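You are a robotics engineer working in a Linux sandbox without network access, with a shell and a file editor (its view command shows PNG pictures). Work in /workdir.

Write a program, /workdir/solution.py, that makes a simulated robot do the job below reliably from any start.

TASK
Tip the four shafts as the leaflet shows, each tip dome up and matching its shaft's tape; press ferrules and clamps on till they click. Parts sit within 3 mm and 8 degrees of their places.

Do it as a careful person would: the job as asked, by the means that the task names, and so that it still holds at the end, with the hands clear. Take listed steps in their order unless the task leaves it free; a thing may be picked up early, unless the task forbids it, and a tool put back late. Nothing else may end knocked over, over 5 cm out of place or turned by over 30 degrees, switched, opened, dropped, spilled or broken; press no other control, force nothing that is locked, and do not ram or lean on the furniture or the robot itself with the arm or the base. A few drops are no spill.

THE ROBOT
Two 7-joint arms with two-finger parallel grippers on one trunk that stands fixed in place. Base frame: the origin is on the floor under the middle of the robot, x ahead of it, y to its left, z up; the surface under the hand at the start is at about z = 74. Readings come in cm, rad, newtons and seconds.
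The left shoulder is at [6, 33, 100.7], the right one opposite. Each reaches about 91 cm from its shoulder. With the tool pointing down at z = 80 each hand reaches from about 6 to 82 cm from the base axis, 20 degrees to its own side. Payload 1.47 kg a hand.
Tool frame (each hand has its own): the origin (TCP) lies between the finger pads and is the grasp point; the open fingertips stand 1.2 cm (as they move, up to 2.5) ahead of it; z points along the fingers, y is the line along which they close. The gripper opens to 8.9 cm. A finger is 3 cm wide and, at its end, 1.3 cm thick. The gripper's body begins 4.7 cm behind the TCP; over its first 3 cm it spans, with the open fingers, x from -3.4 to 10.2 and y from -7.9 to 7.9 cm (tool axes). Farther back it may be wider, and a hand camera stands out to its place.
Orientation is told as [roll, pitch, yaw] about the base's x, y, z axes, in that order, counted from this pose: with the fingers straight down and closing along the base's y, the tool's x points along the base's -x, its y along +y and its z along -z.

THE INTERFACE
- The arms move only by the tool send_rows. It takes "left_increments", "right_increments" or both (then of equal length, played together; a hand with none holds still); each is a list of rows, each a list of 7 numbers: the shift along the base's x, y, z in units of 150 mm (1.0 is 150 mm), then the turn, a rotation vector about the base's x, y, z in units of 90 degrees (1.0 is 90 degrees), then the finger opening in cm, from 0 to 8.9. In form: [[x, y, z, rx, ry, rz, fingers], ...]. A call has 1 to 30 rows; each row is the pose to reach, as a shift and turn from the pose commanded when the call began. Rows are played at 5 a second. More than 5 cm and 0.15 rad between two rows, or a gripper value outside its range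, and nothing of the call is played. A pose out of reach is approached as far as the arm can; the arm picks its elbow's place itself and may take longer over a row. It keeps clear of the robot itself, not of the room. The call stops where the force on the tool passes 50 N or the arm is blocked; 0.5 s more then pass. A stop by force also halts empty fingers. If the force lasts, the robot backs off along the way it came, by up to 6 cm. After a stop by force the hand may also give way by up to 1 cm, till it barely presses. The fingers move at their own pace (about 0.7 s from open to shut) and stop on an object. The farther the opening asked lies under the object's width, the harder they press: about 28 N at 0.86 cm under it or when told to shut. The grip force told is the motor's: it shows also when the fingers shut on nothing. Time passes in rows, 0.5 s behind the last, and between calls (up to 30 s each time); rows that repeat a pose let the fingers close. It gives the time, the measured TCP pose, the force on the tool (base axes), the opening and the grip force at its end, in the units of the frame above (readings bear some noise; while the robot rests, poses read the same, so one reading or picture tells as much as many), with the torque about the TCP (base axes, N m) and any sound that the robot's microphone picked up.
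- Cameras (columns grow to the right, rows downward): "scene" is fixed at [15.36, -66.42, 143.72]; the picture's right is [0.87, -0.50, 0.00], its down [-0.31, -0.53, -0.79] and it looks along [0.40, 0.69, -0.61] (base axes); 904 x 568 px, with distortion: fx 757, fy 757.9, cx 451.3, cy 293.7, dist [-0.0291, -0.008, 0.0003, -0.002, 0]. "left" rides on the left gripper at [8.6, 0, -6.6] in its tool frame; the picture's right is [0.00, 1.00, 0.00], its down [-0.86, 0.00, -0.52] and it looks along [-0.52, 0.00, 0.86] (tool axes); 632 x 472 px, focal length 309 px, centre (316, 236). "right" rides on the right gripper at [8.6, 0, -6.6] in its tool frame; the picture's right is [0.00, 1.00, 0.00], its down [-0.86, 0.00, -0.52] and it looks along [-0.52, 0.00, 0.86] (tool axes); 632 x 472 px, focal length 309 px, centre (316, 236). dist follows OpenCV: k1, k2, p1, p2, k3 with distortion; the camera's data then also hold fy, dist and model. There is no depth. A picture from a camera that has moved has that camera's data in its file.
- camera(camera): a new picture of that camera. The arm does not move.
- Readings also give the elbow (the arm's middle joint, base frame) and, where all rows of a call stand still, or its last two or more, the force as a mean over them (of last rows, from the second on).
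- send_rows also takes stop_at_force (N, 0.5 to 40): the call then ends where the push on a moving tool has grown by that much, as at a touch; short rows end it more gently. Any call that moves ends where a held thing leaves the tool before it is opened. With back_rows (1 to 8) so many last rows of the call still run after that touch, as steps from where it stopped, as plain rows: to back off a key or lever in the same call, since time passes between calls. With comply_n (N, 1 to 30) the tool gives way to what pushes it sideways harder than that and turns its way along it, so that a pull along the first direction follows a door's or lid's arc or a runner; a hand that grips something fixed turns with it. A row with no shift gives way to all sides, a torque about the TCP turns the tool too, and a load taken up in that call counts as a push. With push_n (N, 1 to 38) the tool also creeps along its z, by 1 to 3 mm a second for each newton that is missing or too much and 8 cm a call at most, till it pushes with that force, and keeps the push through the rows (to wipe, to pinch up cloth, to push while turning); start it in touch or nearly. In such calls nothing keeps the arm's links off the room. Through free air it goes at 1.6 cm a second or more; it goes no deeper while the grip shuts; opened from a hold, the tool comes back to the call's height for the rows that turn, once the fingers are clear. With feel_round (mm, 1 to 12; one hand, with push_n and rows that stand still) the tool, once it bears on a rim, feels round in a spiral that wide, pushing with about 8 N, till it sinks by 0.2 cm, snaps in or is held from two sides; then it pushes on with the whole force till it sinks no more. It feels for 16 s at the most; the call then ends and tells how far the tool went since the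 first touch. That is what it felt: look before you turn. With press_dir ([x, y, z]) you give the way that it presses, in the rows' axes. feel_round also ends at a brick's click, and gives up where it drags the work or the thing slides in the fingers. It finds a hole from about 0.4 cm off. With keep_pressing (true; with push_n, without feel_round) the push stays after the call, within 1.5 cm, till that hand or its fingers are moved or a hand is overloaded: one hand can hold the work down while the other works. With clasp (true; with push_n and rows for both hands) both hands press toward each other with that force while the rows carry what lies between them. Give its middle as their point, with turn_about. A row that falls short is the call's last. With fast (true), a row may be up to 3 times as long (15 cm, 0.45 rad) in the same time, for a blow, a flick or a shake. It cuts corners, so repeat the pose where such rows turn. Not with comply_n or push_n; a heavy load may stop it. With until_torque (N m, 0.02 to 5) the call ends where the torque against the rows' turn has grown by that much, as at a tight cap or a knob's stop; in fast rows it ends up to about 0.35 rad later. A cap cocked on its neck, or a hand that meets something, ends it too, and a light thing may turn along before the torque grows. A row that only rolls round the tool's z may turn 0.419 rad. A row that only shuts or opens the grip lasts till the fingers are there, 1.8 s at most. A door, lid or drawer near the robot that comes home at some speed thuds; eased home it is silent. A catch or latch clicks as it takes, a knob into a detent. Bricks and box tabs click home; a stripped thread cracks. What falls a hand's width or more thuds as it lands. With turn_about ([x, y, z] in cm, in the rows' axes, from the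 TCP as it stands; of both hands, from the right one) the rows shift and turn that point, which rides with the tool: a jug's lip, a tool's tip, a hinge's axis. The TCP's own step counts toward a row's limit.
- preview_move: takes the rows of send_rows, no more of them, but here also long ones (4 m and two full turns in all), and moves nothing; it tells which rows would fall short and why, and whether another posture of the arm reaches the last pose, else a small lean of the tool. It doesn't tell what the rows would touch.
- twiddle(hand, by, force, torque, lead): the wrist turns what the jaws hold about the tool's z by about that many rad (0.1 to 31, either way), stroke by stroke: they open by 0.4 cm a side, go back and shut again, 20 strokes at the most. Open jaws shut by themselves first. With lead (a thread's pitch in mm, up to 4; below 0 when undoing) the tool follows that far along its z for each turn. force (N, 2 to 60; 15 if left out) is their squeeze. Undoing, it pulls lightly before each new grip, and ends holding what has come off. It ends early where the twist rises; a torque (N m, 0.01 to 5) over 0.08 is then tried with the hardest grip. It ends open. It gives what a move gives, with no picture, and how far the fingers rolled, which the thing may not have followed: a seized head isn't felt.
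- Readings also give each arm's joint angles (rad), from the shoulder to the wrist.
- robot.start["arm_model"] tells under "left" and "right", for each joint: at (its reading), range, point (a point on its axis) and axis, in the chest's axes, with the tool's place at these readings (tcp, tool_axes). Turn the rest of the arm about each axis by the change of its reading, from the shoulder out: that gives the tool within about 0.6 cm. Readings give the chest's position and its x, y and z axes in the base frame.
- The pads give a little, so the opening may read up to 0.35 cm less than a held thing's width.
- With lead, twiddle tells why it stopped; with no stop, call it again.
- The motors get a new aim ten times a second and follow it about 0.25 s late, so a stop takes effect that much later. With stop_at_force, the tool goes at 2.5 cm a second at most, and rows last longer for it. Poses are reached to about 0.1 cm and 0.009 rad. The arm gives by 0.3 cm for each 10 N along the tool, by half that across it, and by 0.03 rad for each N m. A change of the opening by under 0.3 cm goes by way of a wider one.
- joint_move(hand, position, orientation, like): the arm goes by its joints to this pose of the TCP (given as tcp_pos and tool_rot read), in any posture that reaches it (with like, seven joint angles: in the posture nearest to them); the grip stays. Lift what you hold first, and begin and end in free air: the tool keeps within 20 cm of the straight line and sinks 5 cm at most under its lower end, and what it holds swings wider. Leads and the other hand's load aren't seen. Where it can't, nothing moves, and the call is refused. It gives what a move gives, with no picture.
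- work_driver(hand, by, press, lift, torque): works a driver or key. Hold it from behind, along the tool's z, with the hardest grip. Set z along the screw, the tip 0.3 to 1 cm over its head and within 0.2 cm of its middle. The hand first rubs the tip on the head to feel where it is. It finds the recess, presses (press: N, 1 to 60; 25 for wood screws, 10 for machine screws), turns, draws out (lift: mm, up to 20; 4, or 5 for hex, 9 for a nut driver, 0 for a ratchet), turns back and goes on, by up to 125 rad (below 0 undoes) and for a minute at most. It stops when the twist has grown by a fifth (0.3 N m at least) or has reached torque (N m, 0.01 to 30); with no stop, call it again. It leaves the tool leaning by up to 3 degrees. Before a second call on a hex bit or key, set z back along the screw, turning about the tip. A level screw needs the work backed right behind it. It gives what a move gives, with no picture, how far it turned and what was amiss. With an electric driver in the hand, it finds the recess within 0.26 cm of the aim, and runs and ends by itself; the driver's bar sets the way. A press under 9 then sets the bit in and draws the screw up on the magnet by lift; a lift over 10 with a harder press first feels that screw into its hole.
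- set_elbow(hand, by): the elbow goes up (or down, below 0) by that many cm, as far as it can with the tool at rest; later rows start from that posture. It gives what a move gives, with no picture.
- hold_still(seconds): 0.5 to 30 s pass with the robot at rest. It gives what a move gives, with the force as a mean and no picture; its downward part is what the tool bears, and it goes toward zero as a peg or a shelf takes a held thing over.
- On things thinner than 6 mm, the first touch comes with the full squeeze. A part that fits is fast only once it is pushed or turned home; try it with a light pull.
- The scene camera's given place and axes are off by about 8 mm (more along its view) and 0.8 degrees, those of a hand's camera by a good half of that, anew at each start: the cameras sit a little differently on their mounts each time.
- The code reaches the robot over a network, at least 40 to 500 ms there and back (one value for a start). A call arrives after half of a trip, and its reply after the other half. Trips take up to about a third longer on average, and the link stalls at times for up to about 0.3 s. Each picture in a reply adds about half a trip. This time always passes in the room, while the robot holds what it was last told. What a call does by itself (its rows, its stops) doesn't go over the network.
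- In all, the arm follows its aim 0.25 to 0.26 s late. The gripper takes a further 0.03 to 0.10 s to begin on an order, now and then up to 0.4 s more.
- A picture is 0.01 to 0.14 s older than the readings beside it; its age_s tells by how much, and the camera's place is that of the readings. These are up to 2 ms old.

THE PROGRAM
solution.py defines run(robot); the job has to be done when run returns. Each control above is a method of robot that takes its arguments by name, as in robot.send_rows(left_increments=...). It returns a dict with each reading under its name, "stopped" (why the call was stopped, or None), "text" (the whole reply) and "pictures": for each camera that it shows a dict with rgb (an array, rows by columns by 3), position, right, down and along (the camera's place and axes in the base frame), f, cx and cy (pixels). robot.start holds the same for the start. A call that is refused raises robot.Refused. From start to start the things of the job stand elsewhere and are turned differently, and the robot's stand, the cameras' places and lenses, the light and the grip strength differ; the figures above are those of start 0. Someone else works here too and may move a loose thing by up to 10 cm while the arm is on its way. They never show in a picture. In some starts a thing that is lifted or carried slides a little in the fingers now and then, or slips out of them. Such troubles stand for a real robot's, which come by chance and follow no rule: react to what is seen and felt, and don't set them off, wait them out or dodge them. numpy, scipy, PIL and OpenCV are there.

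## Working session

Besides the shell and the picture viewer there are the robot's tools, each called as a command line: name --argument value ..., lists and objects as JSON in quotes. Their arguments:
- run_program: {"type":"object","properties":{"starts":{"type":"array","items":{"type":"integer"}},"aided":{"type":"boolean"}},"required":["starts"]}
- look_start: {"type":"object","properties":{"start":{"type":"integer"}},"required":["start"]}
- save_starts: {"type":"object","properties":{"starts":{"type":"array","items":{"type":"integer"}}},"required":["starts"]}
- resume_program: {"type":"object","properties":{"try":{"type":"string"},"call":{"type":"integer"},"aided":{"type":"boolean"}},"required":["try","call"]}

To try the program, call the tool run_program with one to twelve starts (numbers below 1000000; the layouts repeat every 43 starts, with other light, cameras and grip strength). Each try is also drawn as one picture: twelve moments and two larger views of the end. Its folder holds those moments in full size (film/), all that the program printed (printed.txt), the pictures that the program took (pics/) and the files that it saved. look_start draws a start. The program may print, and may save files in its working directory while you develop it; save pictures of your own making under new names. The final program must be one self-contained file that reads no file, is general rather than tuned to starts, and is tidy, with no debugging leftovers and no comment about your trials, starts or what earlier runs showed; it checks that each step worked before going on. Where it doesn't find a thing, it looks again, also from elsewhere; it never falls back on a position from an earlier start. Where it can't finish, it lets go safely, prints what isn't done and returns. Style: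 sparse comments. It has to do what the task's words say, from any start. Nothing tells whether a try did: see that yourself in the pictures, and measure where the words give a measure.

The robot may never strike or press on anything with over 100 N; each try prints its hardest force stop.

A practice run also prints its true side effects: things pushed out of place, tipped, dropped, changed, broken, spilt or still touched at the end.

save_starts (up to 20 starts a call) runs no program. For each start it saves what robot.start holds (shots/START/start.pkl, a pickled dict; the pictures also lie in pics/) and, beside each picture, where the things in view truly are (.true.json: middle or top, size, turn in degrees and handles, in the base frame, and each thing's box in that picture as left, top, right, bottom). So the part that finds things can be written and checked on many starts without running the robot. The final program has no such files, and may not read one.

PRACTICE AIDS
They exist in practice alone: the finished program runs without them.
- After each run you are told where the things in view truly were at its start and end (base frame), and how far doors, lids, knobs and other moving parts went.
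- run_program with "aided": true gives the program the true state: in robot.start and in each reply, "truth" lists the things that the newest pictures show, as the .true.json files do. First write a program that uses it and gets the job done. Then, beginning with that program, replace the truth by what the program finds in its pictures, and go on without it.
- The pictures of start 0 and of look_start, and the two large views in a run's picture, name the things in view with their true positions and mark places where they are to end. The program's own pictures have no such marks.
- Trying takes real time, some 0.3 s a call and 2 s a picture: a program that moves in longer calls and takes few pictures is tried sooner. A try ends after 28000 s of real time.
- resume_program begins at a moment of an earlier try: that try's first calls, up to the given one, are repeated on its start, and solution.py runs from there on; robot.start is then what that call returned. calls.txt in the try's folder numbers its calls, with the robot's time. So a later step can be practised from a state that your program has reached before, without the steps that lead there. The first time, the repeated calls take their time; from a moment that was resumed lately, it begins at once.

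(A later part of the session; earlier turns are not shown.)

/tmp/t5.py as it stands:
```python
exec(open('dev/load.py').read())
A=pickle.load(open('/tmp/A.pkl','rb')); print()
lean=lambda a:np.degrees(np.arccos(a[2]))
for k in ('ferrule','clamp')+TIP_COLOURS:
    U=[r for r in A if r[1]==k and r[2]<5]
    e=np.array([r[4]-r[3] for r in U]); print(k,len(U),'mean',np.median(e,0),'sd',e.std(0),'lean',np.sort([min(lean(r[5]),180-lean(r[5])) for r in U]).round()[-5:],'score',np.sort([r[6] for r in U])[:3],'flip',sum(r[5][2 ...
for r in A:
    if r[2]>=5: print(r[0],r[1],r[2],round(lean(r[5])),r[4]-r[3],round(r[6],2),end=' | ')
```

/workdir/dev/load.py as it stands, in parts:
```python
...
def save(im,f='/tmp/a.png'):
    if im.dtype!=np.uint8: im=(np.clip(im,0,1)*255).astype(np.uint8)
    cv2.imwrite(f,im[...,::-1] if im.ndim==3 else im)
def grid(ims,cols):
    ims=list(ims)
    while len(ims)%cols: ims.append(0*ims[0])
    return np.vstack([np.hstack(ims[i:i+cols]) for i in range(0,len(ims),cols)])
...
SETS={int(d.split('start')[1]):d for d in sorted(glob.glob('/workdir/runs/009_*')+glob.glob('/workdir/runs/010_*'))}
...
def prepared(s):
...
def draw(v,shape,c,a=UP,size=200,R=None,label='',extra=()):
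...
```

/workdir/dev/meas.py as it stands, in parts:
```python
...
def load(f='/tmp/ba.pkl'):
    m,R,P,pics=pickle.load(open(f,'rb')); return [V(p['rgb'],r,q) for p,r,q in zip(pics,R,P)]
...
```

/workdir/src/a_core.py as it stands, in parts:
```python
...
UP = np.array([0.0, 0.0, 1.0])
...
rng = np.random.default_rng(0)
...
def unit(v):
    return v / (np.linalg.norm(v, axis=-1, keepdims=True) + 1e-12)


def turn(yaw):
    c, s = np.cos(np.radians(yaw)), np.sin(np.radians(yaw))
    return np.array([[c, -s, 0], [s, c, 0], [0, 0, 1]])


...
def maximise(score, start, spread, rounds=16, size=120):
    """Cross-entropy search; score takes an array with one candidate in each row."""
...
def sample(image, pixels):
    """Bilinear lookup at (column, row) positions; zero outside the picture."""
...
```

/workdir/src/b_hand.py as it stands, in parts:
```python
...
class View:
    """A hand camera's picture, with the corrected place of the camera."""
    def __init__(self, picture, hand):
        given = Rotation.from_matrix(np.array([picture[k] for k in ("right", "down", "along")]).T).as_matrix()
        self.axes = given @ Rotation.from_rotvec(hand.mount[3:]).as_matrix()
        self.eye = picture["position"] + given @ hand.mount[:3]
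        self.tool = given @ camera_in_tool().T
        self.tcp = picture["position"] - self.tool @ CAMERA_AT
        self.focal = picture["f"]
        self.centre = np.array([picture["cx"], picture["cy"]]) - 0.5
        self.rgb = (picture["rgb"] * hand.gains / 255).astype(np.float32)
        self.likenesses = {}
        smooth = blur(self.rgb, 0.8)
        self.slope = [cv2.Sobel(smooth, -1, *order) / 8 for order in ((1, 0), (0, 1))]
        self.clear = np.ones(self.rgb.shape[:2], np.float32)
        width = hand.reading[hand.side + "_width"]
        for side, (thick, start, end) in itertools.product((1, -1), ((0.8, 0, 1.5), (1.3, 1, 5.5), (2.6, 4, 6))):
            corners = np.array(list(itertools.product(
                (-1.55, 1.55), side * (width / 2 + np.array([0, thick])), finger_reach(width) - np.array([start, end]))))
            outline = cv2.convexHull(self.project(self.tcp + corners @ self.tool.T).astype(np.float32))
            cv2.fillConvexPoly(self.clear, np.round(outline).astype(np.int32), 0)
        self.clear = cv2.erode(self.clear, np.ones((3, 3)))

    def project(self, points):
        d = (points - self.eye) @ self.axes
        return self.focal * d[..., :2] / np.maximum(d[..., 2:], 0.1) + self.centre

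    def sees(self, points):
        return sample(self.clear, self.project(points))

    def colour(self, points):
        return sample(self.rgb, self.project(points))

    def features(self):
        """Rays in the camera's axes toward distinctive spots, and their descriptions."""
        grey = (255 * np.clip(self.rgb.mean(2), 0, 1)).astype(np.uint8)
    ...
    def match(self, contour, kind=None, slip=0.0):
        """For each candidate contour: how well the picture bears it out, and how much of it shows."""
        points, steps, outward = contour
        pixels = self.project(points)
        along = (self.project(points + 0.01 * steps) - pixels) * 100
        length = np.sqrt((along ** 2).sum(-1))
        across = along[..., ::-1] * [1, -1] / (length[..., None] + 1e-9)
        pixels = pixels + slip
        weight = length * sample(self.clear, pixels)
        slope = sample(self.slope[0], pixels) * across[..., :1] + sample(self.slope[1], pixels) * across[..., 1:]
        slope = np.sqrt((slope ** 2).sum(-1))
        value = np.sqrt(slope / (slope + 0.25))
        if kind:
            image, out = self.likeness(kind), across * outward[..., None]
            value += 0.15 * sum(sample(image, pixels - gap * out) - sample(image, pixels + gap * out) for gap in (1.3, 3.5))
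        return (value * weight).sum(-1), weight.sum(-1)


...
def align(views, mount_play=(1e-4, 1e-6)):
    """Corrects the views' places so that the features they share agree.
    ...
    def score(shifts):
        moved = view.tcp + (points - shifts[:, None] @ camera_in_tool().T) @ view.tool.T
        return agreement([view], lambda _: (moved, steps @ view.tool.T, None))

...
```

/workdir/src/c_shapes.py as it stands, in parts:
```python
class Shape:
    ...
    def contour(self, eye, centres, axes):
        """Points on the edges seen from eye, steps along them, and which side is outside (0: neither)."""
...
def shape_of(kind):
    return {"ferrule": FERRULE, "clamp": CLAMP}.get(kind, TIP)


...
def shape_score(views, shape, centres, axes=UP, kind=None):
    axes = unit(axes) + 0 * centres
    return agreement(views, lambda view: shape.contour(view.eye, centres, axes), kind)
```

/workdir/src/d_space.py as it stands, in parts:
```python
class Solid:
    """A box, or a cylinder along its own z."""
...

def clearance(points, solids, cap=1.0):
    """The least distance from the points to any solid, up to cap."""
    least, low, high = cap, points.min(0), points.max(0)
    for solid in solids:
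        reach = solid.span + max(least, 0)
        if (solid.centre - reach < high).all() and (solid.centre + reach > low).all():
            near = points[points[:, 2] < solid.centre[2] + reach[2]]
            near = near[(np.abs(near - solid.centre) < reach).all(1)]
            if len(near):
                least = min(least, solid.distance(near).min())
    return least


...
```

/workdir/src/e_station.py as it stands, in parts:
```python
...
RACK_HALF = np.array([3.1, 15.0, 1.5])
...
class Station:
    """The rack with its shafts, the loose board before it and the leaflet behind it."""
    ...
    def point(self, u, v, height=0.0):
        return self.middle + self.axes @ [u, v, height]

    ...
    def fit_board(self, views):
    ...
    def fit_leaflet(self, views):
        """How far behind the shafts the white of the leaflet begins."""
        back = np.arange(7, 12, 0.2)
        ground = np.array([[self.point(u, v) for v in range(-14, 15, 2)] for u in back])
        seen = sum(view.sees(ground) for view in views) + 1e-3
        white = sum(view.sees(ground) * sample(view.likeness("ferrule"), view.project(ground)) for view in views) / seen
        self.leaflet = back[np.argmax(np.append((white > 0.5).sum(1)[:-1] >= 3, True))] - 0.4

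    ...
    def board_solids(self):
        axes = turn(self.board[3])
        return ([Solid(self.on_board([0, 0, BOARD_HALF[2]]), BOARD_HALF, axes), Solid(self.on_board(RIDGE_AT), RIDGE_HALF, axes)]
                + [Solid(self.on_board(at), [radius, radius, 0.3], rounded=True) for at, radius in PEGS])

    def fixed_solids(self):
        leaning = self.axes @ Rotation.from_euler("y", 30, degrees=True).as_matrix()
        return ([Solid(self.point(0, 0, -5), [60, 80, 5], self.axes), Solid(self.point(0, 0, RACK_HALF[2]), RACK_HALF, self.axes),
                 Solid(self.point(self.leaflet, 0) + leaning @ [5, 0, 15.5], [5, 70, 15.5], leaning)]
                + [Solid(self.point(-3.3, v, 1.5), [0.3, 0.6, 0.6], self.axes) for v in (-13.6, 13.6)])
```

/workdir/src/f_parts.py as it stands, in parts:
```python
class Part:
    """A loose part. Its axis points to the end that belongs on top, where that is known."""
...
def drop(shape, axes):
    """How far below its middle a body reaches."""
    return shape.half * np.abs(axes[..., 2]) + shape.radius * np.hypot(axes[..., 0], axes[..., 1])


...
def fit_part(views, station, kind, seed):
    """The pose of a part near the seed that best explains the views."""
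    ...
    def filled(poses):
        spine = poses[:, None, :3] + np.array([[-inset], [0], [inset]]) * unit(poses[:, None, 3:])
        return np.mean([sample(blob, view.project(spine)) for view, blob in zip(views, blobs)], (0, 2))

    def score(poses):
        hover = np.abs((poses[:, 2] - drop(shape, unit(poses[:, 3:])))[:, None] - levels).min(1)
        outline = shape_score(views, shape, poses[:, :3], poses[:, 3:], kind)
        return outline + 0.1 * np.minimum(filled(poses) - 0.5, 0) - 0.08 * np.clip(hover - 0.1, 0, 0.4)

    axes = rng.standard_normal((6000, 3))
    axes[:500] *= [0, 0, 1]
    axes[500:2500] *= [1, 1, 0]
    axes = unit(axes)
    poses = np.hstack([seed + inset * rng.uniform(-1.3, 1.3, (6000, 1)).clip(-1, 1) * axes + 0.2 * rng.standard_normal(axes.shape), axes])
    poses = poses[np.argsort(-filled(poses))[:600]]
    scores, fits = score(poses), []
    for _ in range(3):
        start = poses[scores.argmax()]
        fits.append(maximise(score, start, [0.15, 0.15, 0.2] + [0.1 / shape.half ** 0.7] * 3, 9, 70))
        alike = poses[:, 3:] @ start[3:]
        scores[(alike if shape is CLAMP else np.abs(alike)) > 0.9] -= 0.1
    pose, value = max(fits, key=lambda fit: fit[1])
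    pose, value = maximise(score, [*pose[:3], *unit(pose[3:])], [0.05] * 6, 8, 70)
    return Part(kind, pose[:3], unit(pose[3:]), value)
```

View /workdir/start0/pics/000_scene.png

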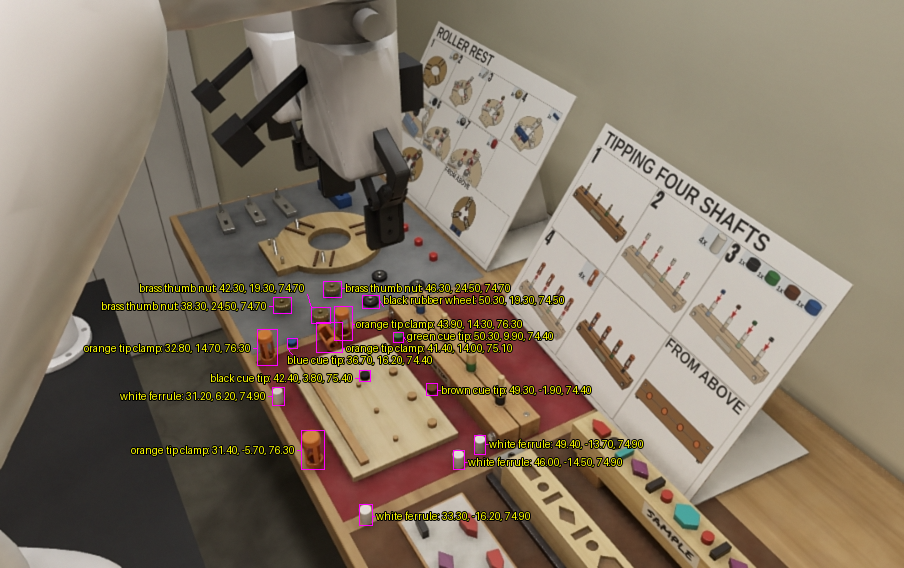

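```bash
cd /workdir && ls runs | head -50 && ls /tmp/*.pkl | head -30 && OMP_NUM_THREADS=1 python3 /tmp/t5.py; python3 - <<'P'
import pickle
D=pickle.load(open('/workdir/runs/010_start14/data.pkl','rb'))
for t in D['things']: print(t)
P
```

```text
003_start0
004_start14
004_start23
004_start27
004_start4
005_start4
006_start4
007_start4
008_start4
009_start17
009_start27
010_start1
010_start11
010_start13
010_start14
010_start15
010_start19
010_start2
010_start23
010_start28
010_start3
010_start7
010_start8
/tmp/A.pkl
/tmp/R1.pkl
/tmp/R11.pkl
/tmp/R13.pkl
/tmp/R14.pkl
/tmp/R15.pkl
/tmp/R17.pkl
/tmp/R19.pkl
/tmp/R2.pkl
/tmp/R23.pkl
/tmp/R27.pkl
/tmp/R28.pkl
/tmp/R3.pkl
/tmp/R7.pkl
/tmp/R8.pkl
/tmp/S.pkl
/tmp/ba.pkl
/tmp/m1.pkl
/tmp/m11.pkl
/tmp/m13.pkl
/tmp/m14.pkl
/tmp/m15.pkl
/tmp/m17.pkl
/tmp/m19.pkl
/tmp/m2.pkl
/tmp/m23.pkl
/tmp/m27.pkl
/tmp/m28.pkl
/tmp/m3.pkl
/tmp/m7.pkl

ferrule 23 mean [ 0.   -0.03 -0.01] sd [0.1 0.1 0.4] lean [ 3.  4. 12. 22. 81.] score [0.2  0.2  0.46] flip 12
clamp 5 mean [ 0.01 -0.08 -0.09] sd [0.07 0.02 0.05] lean [1. 1. 1. 1. 2.] score [0.44 0.46 0.47] flip 1
blue 11 mean [-0.01 -0.03 -0.15] sd [0.07 0.04 0.04] lean [2. 2. 2. 2. 2.] score [0.52 0.53 0.55] flip 5
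brown 13 mean [ 0.02 -0.03 -0.14] sd [0.05 0.05 0.09] lean [ 2.  2.  3. 42. 58.] score [0.33 0.35 0.42] flip 9
green 11 mean [ 0.   -0.02 -0.12] sd [0.06 0.06 0.07] lean [ 2.  3.  4.  5. 40.] score [0.43 0.49 0.51] flip 5
black 10 mean [ 0.04 -0.04 -0.1 ] sd [0.04 0.06 0.07] lean [3. 4. 4. 5. 5.] score [0.4  0.43 0.47] flip 3
1 clamp 39 39 [ 0.1  -0.01 -0.04] 0.44 | 2 blue 40 36 [-0.08  0.03 -0.12] 0.46 | 3 clamp 90 89 [ 0.04 -0.05  0.02] 0.42 | 7 green 180 41 [-0.05  0.    0.21] 0.49 | 8 ferrule 90 136 [-0.21  0.04  0.32] 0.55 | 8 clamp 39 40 [-0.15  0.05 -0.04] 0.47 | 11 black 31 165 [-0.15 -0.07 -0.24] 0.49 | 13 ferrule 90 89 [ 0.08 -0.03  0.09] 0.6 | 14 blue 90 91 [ 0.01  0.   -0.05] 0.45 | 14 brown 180 177 [-0.05 -0.13  0.04] 0.38 | 15 green 27 155 [ 0.05 -0.05 -0.31] 0.52 | 17 black 180 176 [-0.    0.04 -0.09] 0.47 | 19 clamp 39 142 [-0.13 -0.09 -0.2 ] 0.51 | 19 clamp 90 90 [ 0.01 -0.08 -0.15] 0.44 | 23 blue 180 2 [ 0.02 -0.03 -0.03] 0.49 | 23 ferrule 90 74 [ 0.12 -0.    0.08] 0.54 | 27 green 90 90 [-0.06  0.02 -0.03] 0.54 | 27 black 42 141 [-0.08 -0.06 -0.18] 0.54 | 27 ferrule 90 85 [ 0.02 -0.14  0.16] 0.63 | 28 black 37 145 [ 0.05  0.04 -0.08] 0.48 | 28 ferrule 90 87 [ 0.15 -0.04  0.03] 0.57 | 28 clamp 90 90 [0.1  0.03 0.02] 0.38 | {'name': 'blue cue tip', 'centre': [28.0, -13.9, 74.7], 'size': [1.4, 1.4, 0.8], 'yaw': 87.0, 'tilt': 90, 'foot_top_z': [73.7, 75.7]}
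{'name': 'brown cue tip', 'centre': [41.1, 7.5, 74.4], 'size': [1.4, 1.4, 0.8], 'yaw': 44.0, 'tilt': 180, 'foot_top_z': [74.0, 74.8]}
{'name': 'green cue tip', 'centre': [27.7, -18.8, 74.4], 'size': [1.4, 1.4, 0.8], 'yaw': 116.0, 'tilt': 0, 'foot_top_z': [74.0, 74.8]}
{'name': 'black cue tip', 'centre': [34.2, 7.8, 74.4], 'size': [1.4, 1.4, 0.8], 'yaw': 122.0, 'tilt': 0, 'foot_top_z': [74.0, 74.8]}
{'name': 'white ferrule', 'centre': [53.6, -11.3, 74.9], 'size': [1.3, 1.3, 1.9], 'yaw': -61.0, 'tilt': 0, 'foot_top_z': [74.0, 75.9]}
{'name': 'orange tip clamp', 'centre': [34.9, 2.3, 77.3], 'size': [2.1, 2.1, 4.6], 'yaw': -103.0, 'tilt': 0, 'foot_top_z': [75.0, 79.6]}
{'name': 'white ferrule', 'centre': [38.1, 9.7, 74.9], 'size': [1.3, 1.3, 1.9], 'yaw': -172.0, 'tilt': 0, 'foot_top_z': [74.0, 75.9]}
{'name': 'orange tip clamp', 'centre': [45.0, -9.9, 76.3], 'size': [2.1, 2.1, 4.6], 'yaw': -133.0, 'tilt': 0, 'foot_top_z': [74.0, 78.6]}
{'name': 'white ferrule', 'centre': [39.0, 2.5, 75.9], 'size': [1.3, 1.3, 1.9], 'yaw': -149.0, 'tilt': 0, 'foot_top_z': [75.0, 76.9]}
{'name': 'orange tip clamp', 'centre': [39.6, -5.3, 77.3], 'size': [2.1, 2.1, 4.6], 'yaw': 158.0, 'tilt': 0, 'foot_top_z': [75.0, 79.6]}
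{'name': 'white ferrule', 'centre': [26.0, 11.1, 74.9], 'size': [1.3, 1.3, 1.9], 'yaw': -86.0, 'tilt': 0, 'foot_top_z': [74.0, 75.9]}
{'name': 'orange tip clamp', 'centre': [43.9, 10.0, 76.3], 'size': [2.1, 2.1, 4.6], 'yaw': -171.0, 'tilt': 0, 'foot_top_z': [74.0, 78.6]}
{'name': 'tip parts board', 'centre': [36.2, -5.0, 74.8], 'size': [21.6, 14.0, 1.7], 'yaw': -90.0, 'tilt': 0, 'foot_top_z': [74.0, 75.7]}
{'name': 'black bar inlay', 'centre': [32.8, -25.9, 75.3], 'size': [0.8, 2.2, 1.3], 'yaw': -6.0, 'tilt': 0, 'foot_top_z': [74.7, 76.0]}
{'name': 'red arrow inlay', 'centre': [37.3, -28.5, 75.3], 'size': [2.6, 1.4, 1.3], 'yaw': -86.0, 'tilt': 0, 'foot_top_z': [74.7, 76.0]}
{'name': 'purple diamond inlay', 'centre': [32.8, -31.1, 75.3], 'size': [2.8, 1.8, 1.3], 'yaw': 96.0, 'tilt': 0, 'foot_top_z': [74.7, 76.0]}
{'name': 'brass thumb nut', 'centre': [37.3, 14.3, 74.7], 'size': [2.6, 2.6, 1.5], 'yaw': -90.0, 'tilt': 0, 'foot_top_z': [74.0, 75.5]}
{'name': 'black rubber wheel', 'centre': [45.3, 14.3, 74.5], 'size': [2.5, 2.5, 1.0], 'yaw': -90.0, 'tilt': 0, 'foot_top_z': [74.0, 75.0]}
{'name': 'brass thumb nut', 'centre': [41.3, 19.5, 74.7], 'size': [2.6, 2.6, 1.5], 'yaw': -90.0, 'tilt': 0, 'foot_top_z': [74.0, 75.5]}
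{'name': 'brass thumb nut', 'centre': [33.3, 19.5, 74.7], 'size': [2.6, 2.6, 1.5], 'yaw': -90.0, 'tilt': 0, 'foot_top_z': [74.0, 75.5]}
{'name': 'black rubber wheel', 'centre': [53.3, 14.3, 74.5], 'size': [2.5, 2.5, 1.0], 'yaw': -90.0, 'tilt': 0, 'foot_top_z': [74.0, 75.0]}
{'name': 'tipping leaflet', 'centre': [74.3, -16.1, 87.3], 'size': [42.0, 19.3, 26.5], 'yaw': -89.0, 'tilt': 0, 'foot_top_z': [74.0, 100.5]}
{'name': 'red arrow inlay', 'centre': [37.3, -33.7, 75.3], 'size': [2.6, 1.4, 1.3], 'yaw': -101.0, 'tilt': 0, 'foot_top_z': [74.7, 76.0]}
```

```bash
cd /workdir && cat > /tmp/t6.py <<'E'
exec(open('dev/load.py').read())
A=pickle.load(open('/tmp/A.pkl','rb'))
lean=lambda a:np.degrees(np.arccos(abs(a[2])))
bad=[r for r in A if abs(lean(r[5])-min(r[2],180-r[2]))>10]
ims=[]
for s in sorted({r[0] for r in bad}):
    D=prepared(s)
    for r in bad:
        if r[0]!=s: continue
        t=[t for t in D['parts'] if np.allclose(t['centre'],r[3])][0]; align(t['close'])
        row=[draw(v,shape_of(r[1]),r[4],r[5],170,label=f"{s} {r[1]} {r[2]} {lean(r[5]):.0f} {r[6]:.2f}") for v in t['close']]
        ims+=row+[0*row[0]]*(3-len(row))
save(grid(ims,6))
E
OMP_NUM_THREADS=1 python3 /tmp/t6.py
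```

```text
(no output)
```

View /tmp/a.png

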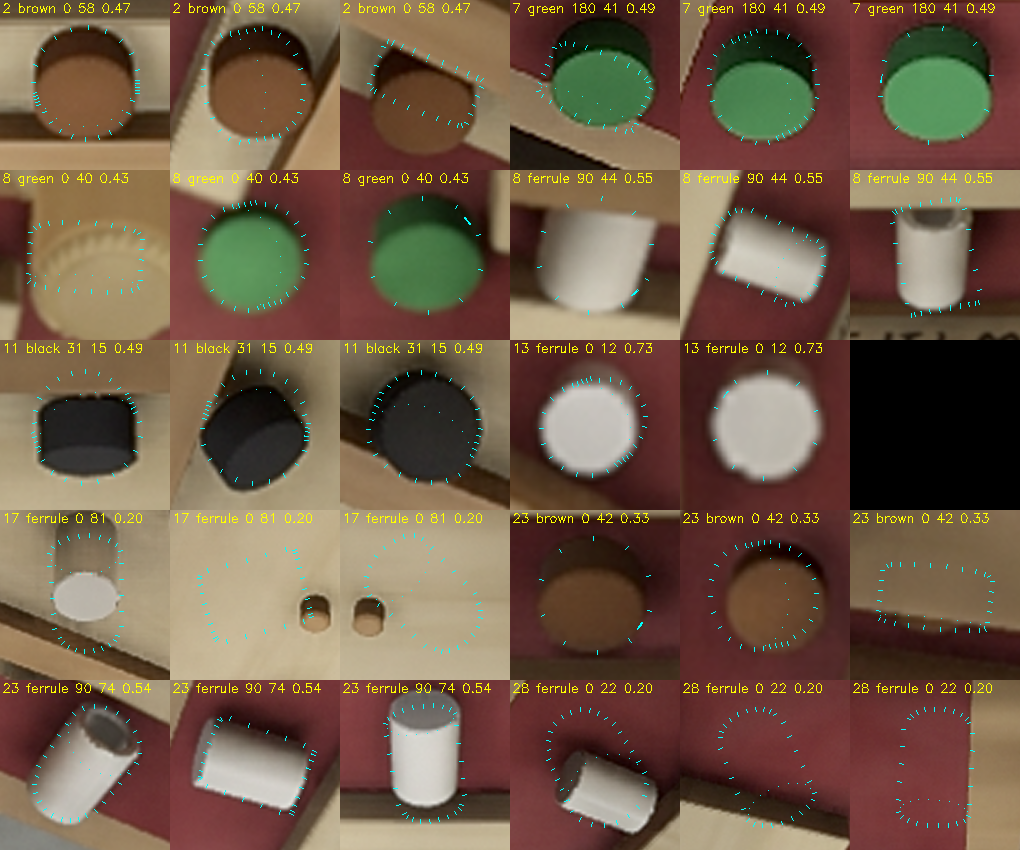

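```bash
cd /workdir && python3 - <<'E'
import re
p='src/b_hand.py'; s=open(p).read()
s=s.replace('''        self.clear = cv2.erode(self.clear, np.ones((3, 3)))

    def project''','''        self.clear = cv2.erode(self.clear, np.ones((3, 3)))
        self.depth = np.full(self.clear.shape, 999, np.float32)

    def hide_behind(self, boxes):
        """From now on, what lies behind these boxes counts as unseen."""
        rows, columns = self.clear.shape
        pixels = np.dstack(np.meshgrid(np.arange(columns), np.arange(rows)))
        rays = np.dstack([(pixels - self.centre) / self.focal, np.ones((rows, columns))]).astype(np.float32) @ self.axes.T.astype(np.float32)
        self.depth[:] = 999
        for box in boxes:
            self.depth = np.minimum(self.depth, box.hit(self.eye, rays))
        self.depth = cv2.erode(self.depth, np.ones((3, 3)))

    def project''')
s=s.replace('''    def sees(self, points):
        return sample(self.clear, self.project(points))
''','''    def sees(self, points, slip=0.0):
        pixels = self.project(points) + slip
        return sample(self.clear, pixels) * (sample(self.depth, pixels) > (points - self.eye) @ self.axes[:, 2] - 0.7)
''')
s=s.replace("weight = length * sample(self.clear, pixels)","weight = length * self.sees(points, slip)")
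open(p,'w').write(s)
p='src/d_space.py'; s=open(p).read()
s=s.replace('''

def clearance(''','''
    def hit(self, eye, rays):
        """How far along each ray from the eye the solid's box begins; 999 where it is missed."""
        start, rays = ((eye - self.centre) @ self.axes).astype(np.float32), rays @ self.axes.astype(np.float32) + 1e-9
        near, far = 0, 999
        for k in range(3):
            ends = [(side * float(self.half[k]) - start[k]) / rays[..., k] for side in (-1, 1)]
            near, far = np.maximum(near, np.minimum(*ends)), np.minimum(far, np.maximum(*ends))
        return np.where(near < far, near, 999).astype(np.float32)


def clearance(''',1)
open(p,'w').write(s)
p='src/e_station.py'; s=open(p).read()
s=s.replace('''    def fixed_solids(self):''','''    def blinds(self):
        return [Solid(self.point(0, 0, RACK_HALF[2]), RACK_HALF, self.axes)] + self.board_solids()[:2]

    def fixed_solids(self):''')
open(p,'w').write(s)
p='src/f_parts.py'; s=open(p).read()
s=s[:s.index('    axes = rng.standard_normal((6000, 3))')]+'''    axes = rng.standard_normal((6000, 3))
    axes[:1000] *= [0, 0, 1]
    axes[1000:3000] *= [1, 1, 0]
    axes = unit(axes)
    poses = np.hstack([seed + inset * rng.uniform(-1.3, 1.3, (6000, 1)).clip(-1, 1) * axes + 0.25 * rng.standard_normal(axes.shape), axes])
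    fill, fits = filled(poses), []
    spread = np.array([0.15, 0.15, 0.2] + [0.1 / shape.half ** 0.7] * 3)
    for family, free, tries in ((slice(0, 1000), [0, 0, 0], 1), (slice(1000, 3000), [1, 1, 0], 1), (slice(3000, None), [1, 1, 1], 2)):
        some = poses[family][np.argsort(-fill[family])[:250]]
        scores = score(some)
        for _ in range(tries):
            start = some[scores.argmax()]
            fits.append(maximise(score, start, spread * [1, 1, 1, *free], 9, 70))
            scores[np.abs(some[:, 3:] @ start[3:]) > 0.9] -= 0.1
    pose, value = max(fits, key=lambda fit: fit[1])
    if shape is CLAMP:
        fits.append(maximise(score, pose * [1, 1, 1, -1, -1, -1], [0.05] * 6, 6, 70))
        pose, value = max(fits, key=lambda fit: fit[1])
    pose, value = maximise(score, [*pose[:3], *unit(pose[3:])], [0.05] * 6, 8, 70)
    return Part(kind, pose[:3], unit(pose[3:]), value)
'''
open(p,'w').write(s)
E
cat > /tmp/t4.py <<'E'
exec(open('dev/load.py').read())
def one(s):
    D=prepared(s); V=D['survey']; out=[]
    S=Station(V,*D['rack'][1:]); S.fit_leaflet(V); S.fit_board(V)
    R=[]
    for t in D['parts']:
        if len(t['close'])<2: continue
        align(t['close']); c=np.array(t['centre'])
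        for v in t['close']: v.hide_behind(S.blinds())
        if not np.mean([v.sees(c) for v in t['close']])>.5: continue
        t0=time.time(); p=fit_part(t['close'],S,t['kind'],c+[.1,-.1,.2]); l=min(p.lean,180-p.lean)
        R.append((s,t['kind'],t['tilt'],c,p.centre,p.axis,p.score,S.table,time.time()-t0))
    return R
from multiprocessing import Pool
cv2.setNumThreads(1); A=[]
with Pool(2) as p:
    for R in p.imap(one,sorted(SETS)): A+=R
pickle.dump(A,open('/tmp/A.pkl','wb')); print('time',np.mean([r[8] for r in A]))
E
export OMP_NUM_THREADS=1; time python3 /tmp/t4.py; python3 /tmp/t5.py; python3 /tmp/t6.py
```

```text
time 0.6207242338280928

ferrule 23 mean [ 0.01 -0.03 -0.01] sd [0.1  0.1  0.38] lean [ 4.  4. 12. 12. 23.] score [0.2  0.25 0.48] flip 12
clamp 5 mean [-0.   -0.06 -0.18] sd [0.07 0.03 0.05] lean [0. 0. 1. 1. 1.] score [0.43 0.46 0.48] flip 3
blue 11 mean [-0.01 -0.03 -0.15] sd [0.07 0.04 0.03] lean [1. 2. 2. 2. 3.] score [0.55 0.55 0.55] flip 5
brown 13 mean [ 0.04 -0.03 -0.16] sd [0.04 0.06 0.1 ] lean [2. 2. 2. 3. 5.] score [0.39 0.41 0.42] flip 10
green 11 mean [ 0.    0.   -0.12] sd [0.05 0.06 0.05] lean [2. 3. 3. 5. 6.] score [0.45 0.49 0.51] flip 5
black 10 mean [ 0.04 -0.05 -0.12] sd [0.05 0.04 0.06] lean [3. 3. 4. 4. 6.] score [0.42 0.43 0.47] flip 5
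1 clamp 39 39 [ 0.09 -0.   -0.03] 0.44 | 2 blue 40 178 [-0.11 -0.01 -0.39] 0.47 | 3 clamp 90 89 [ 0.04 -0.05  0.02] 0.42 | 7 green 180 178 [ 0.04 -0.02  0.04] 0.47 | 8 ferrule 90 103 [ 0.03 -0.02  0.16] 0.58 | 8 clamp 39 142 [-0.22  0.04 -0.2 ] 0.48 | 11 black 31 16 [-0.15 -0.08 -0.25] 0.51 | 13 ferrule 90 89 [ 0.08 -0.04  0.09] 0.6 | 14 blue 90 91 [ 0.01 -0.   -0.05] 0.45 | 14 brown 180 3 [-0.04 -0.13  0.04] 0.39 | 15 green 27 155 [ 0.05 -0.04 -0.31] 0.52 | 17 black 180 4 [-0.    0.04 -0.09] 0.47 | 19 clamp 39 40 [-0.07 -0.08 -0.05] 0.51 | 19 clamp 90 89 [ 0.04 -0.11 -0.11] 0.44 | 23 blue 180 3 [ 0.03 -0.03 -0.04] 0.49 | 23 ferrule 90 74 [ 0.12 -0.    0.08] 0.54 | 27 green 90 90 [-0.06  0.02 -0.03] 0.54 | 27 black 42 39 [-0.08 -0.06 -0.17] 0.54 | 27 ferrule 90 95 [ 0.02 -0.14  0.16] 0.63 | 28 black 37 15 [-0.    0.01 -0.24] 0.5 | 28 ferrule 90 87 [ 0.16 -0.04  0.03] 0.57 | 28 clamp 90 90 [0.1  0.03 0.02] 0.38 | 
real	1m50.567s
user	3m24.323s
sys	0m4.266s
```

View /tmp/a.png

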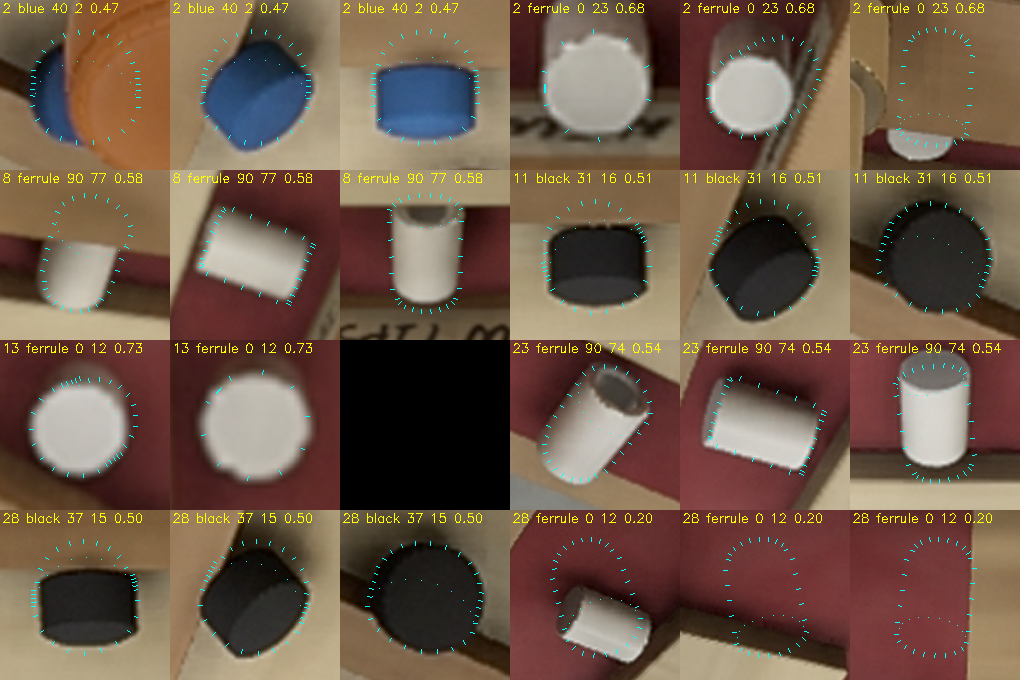

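```bash
cd /workdir && cat > /tmp/cache.py <<'E'
exec(open('dev/load.py').read())
def one(s):
    D=prepared(s); V=D['survey']
    S=Station(V,*D['rack'][1:]); S.fit_leaflet(V); S.fit_board(V); R=[]
    for t in D['parts']:
        if len(t['close'])<2: continue
        align(t['close']); c=np.array(t['centre']); vs=[]
        for v in t['close']+[v for v in V]:
            v.hide_behind(S.blinds())
            u=np.round(v.project(c)).astype(int); 
            if u.min()<0 or u[0]>631 or u[1]>471: continue
            a=np.maximum(u-70,0); sl=np.s_[a[1]:u[1]+70,a[0]:u[0]+70]
            w=View.__new__(View); w.__dict__=dict(v.__dict__); w.centre=v.centre-a; w.rgb=v.rgb[sl].copy(); w.clear=v.clear[sl].copy(); w.depth=v.depth[sl].copy(); w.slope=[x[sl].copy() for x in v.slope]; w.likenesses={}
            w.is_close=v in t['close']; vs.append(w)
        R.append(dict(s=s,kind=t['kind'],tilt=t['tilt'],yaw=t['yaw'],c=c,views=vs,S=S))
    return R
from multiprocessing import Pool
cv2.setNumThreads(1); A=[]
with Pool(2) as p:
    for R in p.imap(one,sorted(SETS)): A+=R
pickle.dump(A,open('/tmp/C.pkl','wb'))
E
export OMP_NUM_THREADS=1; time python3 /tmp/cache.py; cat > /tmp/t7.py <<'E'
exec(open('dev/load.py').read())
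C=pickle.load(open('/tmp/C.pkl','rb')); ims=[]
for r in C:
    if (r['s'],r['kind'],r['tilt']) in ((2,'blue',40),(11,'black',31),(28,'black',37),(23,'ferrule',90),(8,'ferrule',90),(15,'green',27)):
        V=[v for v in r['views'] if v.is_close]; sh=shape_of(r['kind']); T=np.radians(r['tilt'])
        ax=lambda p:np.column_stack([np.sin(T)*np.cos(p[:,3]),np.sin(T)*np.sin(p[:,3]),np.cos(T)+0*p[:,3]])
        p,sc=max((maximise(lambda p:shape_score(V,sh,p[:,:3],ax(p),r['kind']),[*r['c'],a],[.1,.1,.1,.3]) for a in np.arange(0,6.2,.8)),key=lambda f:f[1])
        q=fit_part(V,r['S'],r['kind'],r['c'])
        print(r['s'],r['kind'],'constrained',round(sc,3),p[:3]-r['c'],'noshape',shape_score(V,sh,p[None,:3],ax(p[None])),'free',round(q.score,3),round(q.lean),shape_score(V,sh,q.centre[None],q.axis),'low',p[2]-drop(sh,ax(p[None]))-r['S'].table)
        ims+=[draw(v,sh,p[:3],ax(p[None])[0],170) for v in V]
save(grid(ims,6))
E
python3 /tmp/t7.py
```

```text
2 blue constrained 0.449 [-0.09  0.02 -0.15] noshape [0.43] free 0.47 2 [0.38] low [1.02]
8 ferrule constrained 0.551 [-0.06 -0.02  0.02] noshape [0.53] free 0.586 95 [0.54] low [0.1]
11 black constrained 0.478 [-0.09 -0.04 -0.1 ] noshape [0.44] free 0.509 16 [0.43] low [1.13]
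15 green constrained 0.517 [ 0.05 -0.06 -0.31] noshape [0.48] free 0.517 25 [0.48] low [0.87]
23 ferrule constrained 0.527 [ 0.04 -0.04  0.01] noshape [0.47] free 0.536 106 [0.48] low [0.09]
28 black constrained 0.483 [ 0.   -0.03 -0.2 ] noshape [0.39] free 0.494 18 [0.42] low [0.92]
real	1m42.123s
user	3m8.569s
sys	0m8.273s
```

View /tmp/a.png

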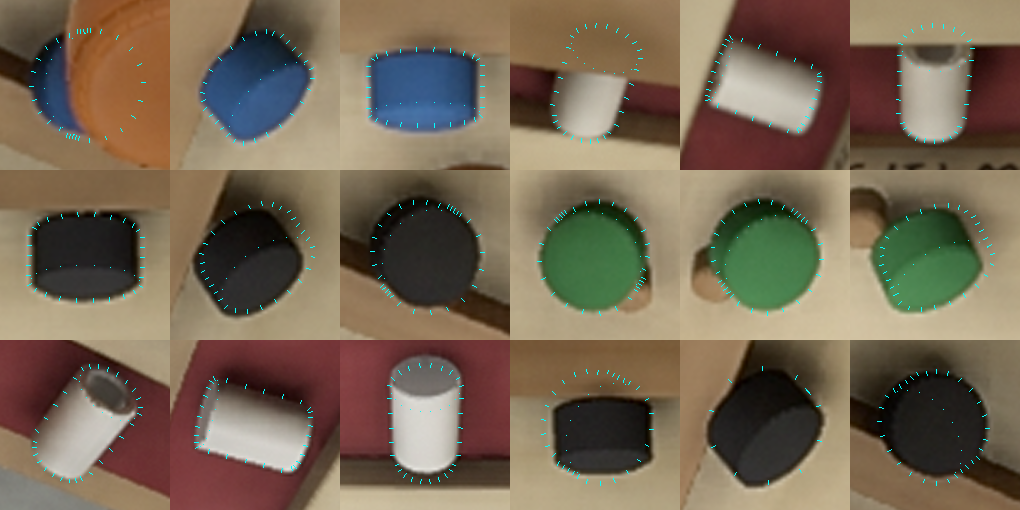

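```bash
cd /workdir && cat > /tmp/t8.py <<'E'
exec(open('dev/load.py').read())
G=np.stack(np.meshgrid(np.arange(-8,8.1,.5),np.arange(-8,8.1,.5)),-1).reshape(-1,1,2)
def slips(V,t):
    sh=shape_of(t['kind']); c=np.array(t['centre'])-[0,0,.06*(sh is TIP)]; A=[];b=[]
    for v in V:
        P,T,o=sh.contour(v.eye,c[None],UP[None]); a,w=v.match((P,T,o),t['kind'],G) if 0 else v.match((P+0*G[...,:1],T,o),t['kind'],G)
        k=(a/(w+20)).argmax(); z=(c-v.eye)@v.axes[:,2]
        J=np.array([(v.project(c+.01*e)-v.project(c))*100 for e in np.eye(3)]).T
        A.append(J*z/309); b.append(G[k,0]*z/309)
    A=np.vstack(A);b=np.hstack(b); x=np.linalg.lstsq(A,b,rcond=None)[0]; r=b-A@x
    return np.sqrt((r**2).sum()/(len(b)-3)),x,b
def one(s):
    D=prepared(s); R=[]
    for t in D['parts']:
        c=np.array(t['centre'])
        if len(t['close'])<3 or t['tilt']!=0 or min(v.sees(c) for v in t['close'])<.5: continue
        a=slips(t['close'],t); n=len(align(t['close'])[0]); b=slips(t['close'],t)
        R.append((s,a[0],b[0],n,*a[2]))
    return R
from multiprocessing import Pool
cv2.setNumThreads(1); A=[]
with Pool(2) as p:
    for R in p.imap(one,sorted(SETS)): A+=R
A=np.array(A)
for s in sorted(SETS):
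    B=A[A[:,0]==s]
    if len(B): print(s,B[:,1],B[:,2],B[:,3],'slip',np.median(B[:,4::2]).round(2),np.median(B[:,5::2]).round(2))
print(np.median(A[:,1:3],0))
E
export OMP_NUM_THREADS=1; time python3 /tmp/t8.py
```

```text
1 [0.07 0.05 0.08 0.07 0.03 0.06] [0.07 0.03 0.02 0.06 0.04 0.06] [11.  6. 13. 11. 35.  4.] slip 0.04 -0.05
2 [0.1  0.05 0.09 0.06 0.11] [0.12 0.05 0.06 0.06 0.11] [ 7.  5. 11.  7. 18.] slip 0.0 -0.09
3 [0.03 0.13 0.02 0.05 0.04 0.03] [0.03 0.11 0.03 0.06 0.03 0.05] [23.  6. 14. 17. 11.  9.] slip 0.0 -0.02
7 [0.05 0.05 0.1  0.08 0.08] [0.02 0.05 0.09 0.03 0.08] [5. 6. 2. 8. 4.] slip 0.0 0.0
8 [0.08 0.04 0.06 0.06 0.1  0.01] [0.03 0.06 0.07 0.06 0.1  0.02] [10. 14.  7. 15. 10. 14.] slip 0.0 -0.02
11 [0.02 0.05 0.12 0.06 0.1 ] [0.02 0.04 0.1  0.03 0.13] [ 7.  4.  5. 14.  3.] slip 0.02 -0.02
13 [0.07 0.08 0.01 0.07 0.07] [0.02 0.07 0.02 0.05 0.06] [16. 28. 21. 13. 18.] slip -0.02 -0.02
14 [0.07 0.04 0.05 0.02] [0.03 0.01 0.05 0.03] [ 4.  5. 19. 15.] slip -0.01 0.01
15 [0.07 0.03 0.08 0.06 0.05] [0.04 0.05 0.04 0.01 0.09] [12. 17.  6.  8. 15.] slip 0.02 -0.02
17 [0.03 0.09 0.06 0.23 0.07] [0.04 0.04 0.03 0.25 0.05] [ 8.  8. 12.  9.  7.] slip -0.03 -0.05
19 [0.08 0.07 0.11 0.04 0.03 0.08] [0.07 0.05 0.05 0.03 0.08 0.06] [5. 8. 7. 9. 5. 5.] slip 0.0 0.0
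23 [0.06 0.06 0.05 0.03 0.06] [0.05 0.05 0.02 0.05 0.09] [ 9.  5. 10. 15.  7.] slip 0.0 -0.03
27 [0.04 0.07 0.03 0.04] [0.05 0.1  0.03 0.03] [10.  3.  7.  7.] slip 0.0 -0.02
28 [0.06 0.07 0.04 0.2  0.09] [0.04 0.02 0.03 0.18 0.07] [24.  5.  3.  6.  6.] slip 0.02 0.02
[0.06 0.05]
real	0m43.825s
user	1m19.608s
sys	0m3.890s
```

```bash
cd /workdir && python3 - <<'E'
p='src/b_hand.py'; s=open(p).read()
s=s.replace('''            value += 0.15 * sum(sample(image, pixels - gap * out) - sample(image, pixels + gap * out) for gap in (1.3, 3.5))
''','''            value += 0.15 * sum(sample(image, pixels - gap * out) - sample(image, pixels + gap * out) for gap in (1.3, 3.5))
            value += INNER * (outward == 0)
''')
open(p,'w').write(s)
p='src/f_parts.py'; s=open(p).read()
s+='''

def refine_part(views, station, part):
    """Fits the pose anew from close views, each of which may be a little out of register."""
    shape, levels = part.shape, station.table + np.array([0, 1, 1.65, 3])
    scales = [view.focal / np.linalg.norm(view.eye - part.centre) for view in views]

    def score(poses):
        axes, slips = unit(poses[:, 3:6]), poses[:, 6:].reshape(len(poses), -1, 1, 2)
        sums = np.sum([view.match(shape.contour(view.eye, poses[:, :3], axes), part.kind, scale * slips[:, k])
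                       for k, (view, scale) in enumerate(zip(views, scales))], 0)
        hover = np.abs((poses[:, 2] - drop(shape, axes))[:, None] - levels).min(1)
        return sums[0] / (sums[1] + 20) - SLIPW * (slips ** 2).mean((1, 2, 3)) - 0.08 * np.clip(hover - 0.1, 0, 0.4)

    def polish(pose, reach, rounds):
        return maximise(score, pose, [0.1 * reach] * 3 + [0.15 * reach / shape.half ** 0.5] * 3 + [0.04 * reach] * 2 * len(views), rounds, 140)

    starts = [part.axis] + ([unit(part.axis + 0.6 * turn(yaw)[0]) for yaw in (0, 90, 180, 270)] if shape is TIP else [-part.axis])
    pose, _ = max((polish([*part.centre, *axis] + [0, 0] * len(views), 1, 9) for axis in starts), key=lambda fit: fit[1])
    pose, value = polish(pose, 0.4, 10)
    return Part(part.kind, pose[:3], unit(pose[3:6]), value)
'''
open(p,'w').write(s)
E
cat > /tmp/t9.py <<'E'
exec(open('dev/load.py').read())
INNER,SLIPW=map(float,sys.argv[1:3])
C=pickle.load(open('/tmp/C.pkl','rb'))
C=[r for k,r in enumerate(C) if (r['tilt']>0 or k%2==0) and sum(v.is_close and v.sees(r['c'])>.5 for v in r['views'])>=2]
def one(k):
    r=C[k]; V=[v for v in r['views'] if v.is_close]
    p=refine_part(V,r['S'],fit_part(V,r['S'],r['kind'],r['c']+[.1,-.1,.2])); return p
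from multiprocessing import Pool
cv2.setNumThreads(1)
with Pool(2) as p: P=p.map(one,range(len(C)))
pickle.dump((C,P),open('/tmp/P.pkl','wb'))
e=np.array([abs(min(p.lean,180-p.lean)-min(r['tilt'],180-r['tilt'])) for r,p in zip(C,P)]); d=np.array([p.centre-r['c'] for r,p in zip(C,P)])
print(sys.argv[1:],'median',np.median(e).round(1),np.median(np.abs(d),0),'bad:',[(r['s'],r['kind'],r['tilt'],round(p.lean),round(p.score,2)) for r,p,x in zip(C,P,e) if x>6])
print('clamp',[(r['tilt'],round(p.lean)) for r,p in zip(C,P) if r['kind']=='clamp'])
E
export OMP_NUM_THREADS=1; for a in "0 1.5" "0.2 1.5" "0.35 1.5" "0.2 4"; do python3 /tmp/t9.py $a; done
```

```text
['0', '1.5'] median 1.3 [0.05 0.05 0.1 ] bad: [(2, 'blue', 40, 178, 0.48), (2, 'ferrule', 0, 144, 0.69), (11, 'black', 31, 170, 0.53)]
clamp [(39, 142), (90, 89), (39, 143), (39, 142), (90, 89), (0, 0), (0, 180), (90, 88)]
['0.2', '1.5'] median 1.4 [0.04 0.07 0.1 ] bad: [(2, 'blue', 40, 178, 0.54), (2, 'ferrule', 0, 36, 0.75), (11, 'black', 31, 170, 0.59), (27, 'black', 42, 2, 0.63), (28, 'black', 37, 172, 0.59)]
clamp [(39, 143), (90, 89), (39, 143), (39, 142), (90, 89), (0, 0), (0, 180), (90, 88)]
['0.35', '1.5'] median 1.4 [0.04 0.05 0.11] bad: [(2, 'blue', 40, 2, 0.59), (2, 'ferrule', 0, 144, 0.8), (11, 'black', 31, 170, 0.64), (27, 'black', 42, 176, 0.68), (28, 'black', 37, 8, 0.64), (28, 'clamp', 90, 98, 0.51)]
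clamp [(39, 143), (90, 87), (39, 143), (39, 142), (90, 89), (0, 0), (0, 180), (90, 98)]
['0.2', '4'] median 1.2 [0.04 0.06 0.12] bad: [(2, 'blue', 40, 178, 0.54), (2, 'ferrule', 0, 144, 0.75), (8, 'clamp', 39, 26, 0.5), (11, 'black', 31, 170, 0.59), (28, 'black', 37, 9, 0.59), (28, 'clamp', 90, 102, 0.42)]
clamp [(39, 143), (90, 89), (39, 26), (39, 142), (90, 89), (0, 0), (0, 180), (90, 102)]
```

```bash
cd /workdir && export OMP_NUM_THREADS=1; python3 /tmp/t9.py 0 1.5 >/dev/null; cat > /tmp/t10.py <<'E'
exec(open('dev/load.py').read())
C,P=pickle.load(open('/tmp/P.pkl','rb')); ims=[]
for r,p in zip(C,P):
    if (r['s'],r['kind'],r['tilt']) in ((2,'blue',40),(11,'black',31),(2,'ferrule',0),(1,'clamp',39),(19,'clamp',39),(19,'clamp',90),(3,'clamp',90),(28,'clamp',90)) and (r['kind']!='ferrule' or p.lean>10 and p.lean<170):
        row=[draw(v,p.shape,p.centre,p.axis,200,label=f"{r['s']} {r['tilt']} {p.lean:.0f}") for v in r['views'] if v.is_close]; ims+=row+[0*row[0]]*(3-len(row))
save(grid(ims,6))
E
python3 /tmp/t10.py
```

```text
(no output)
```

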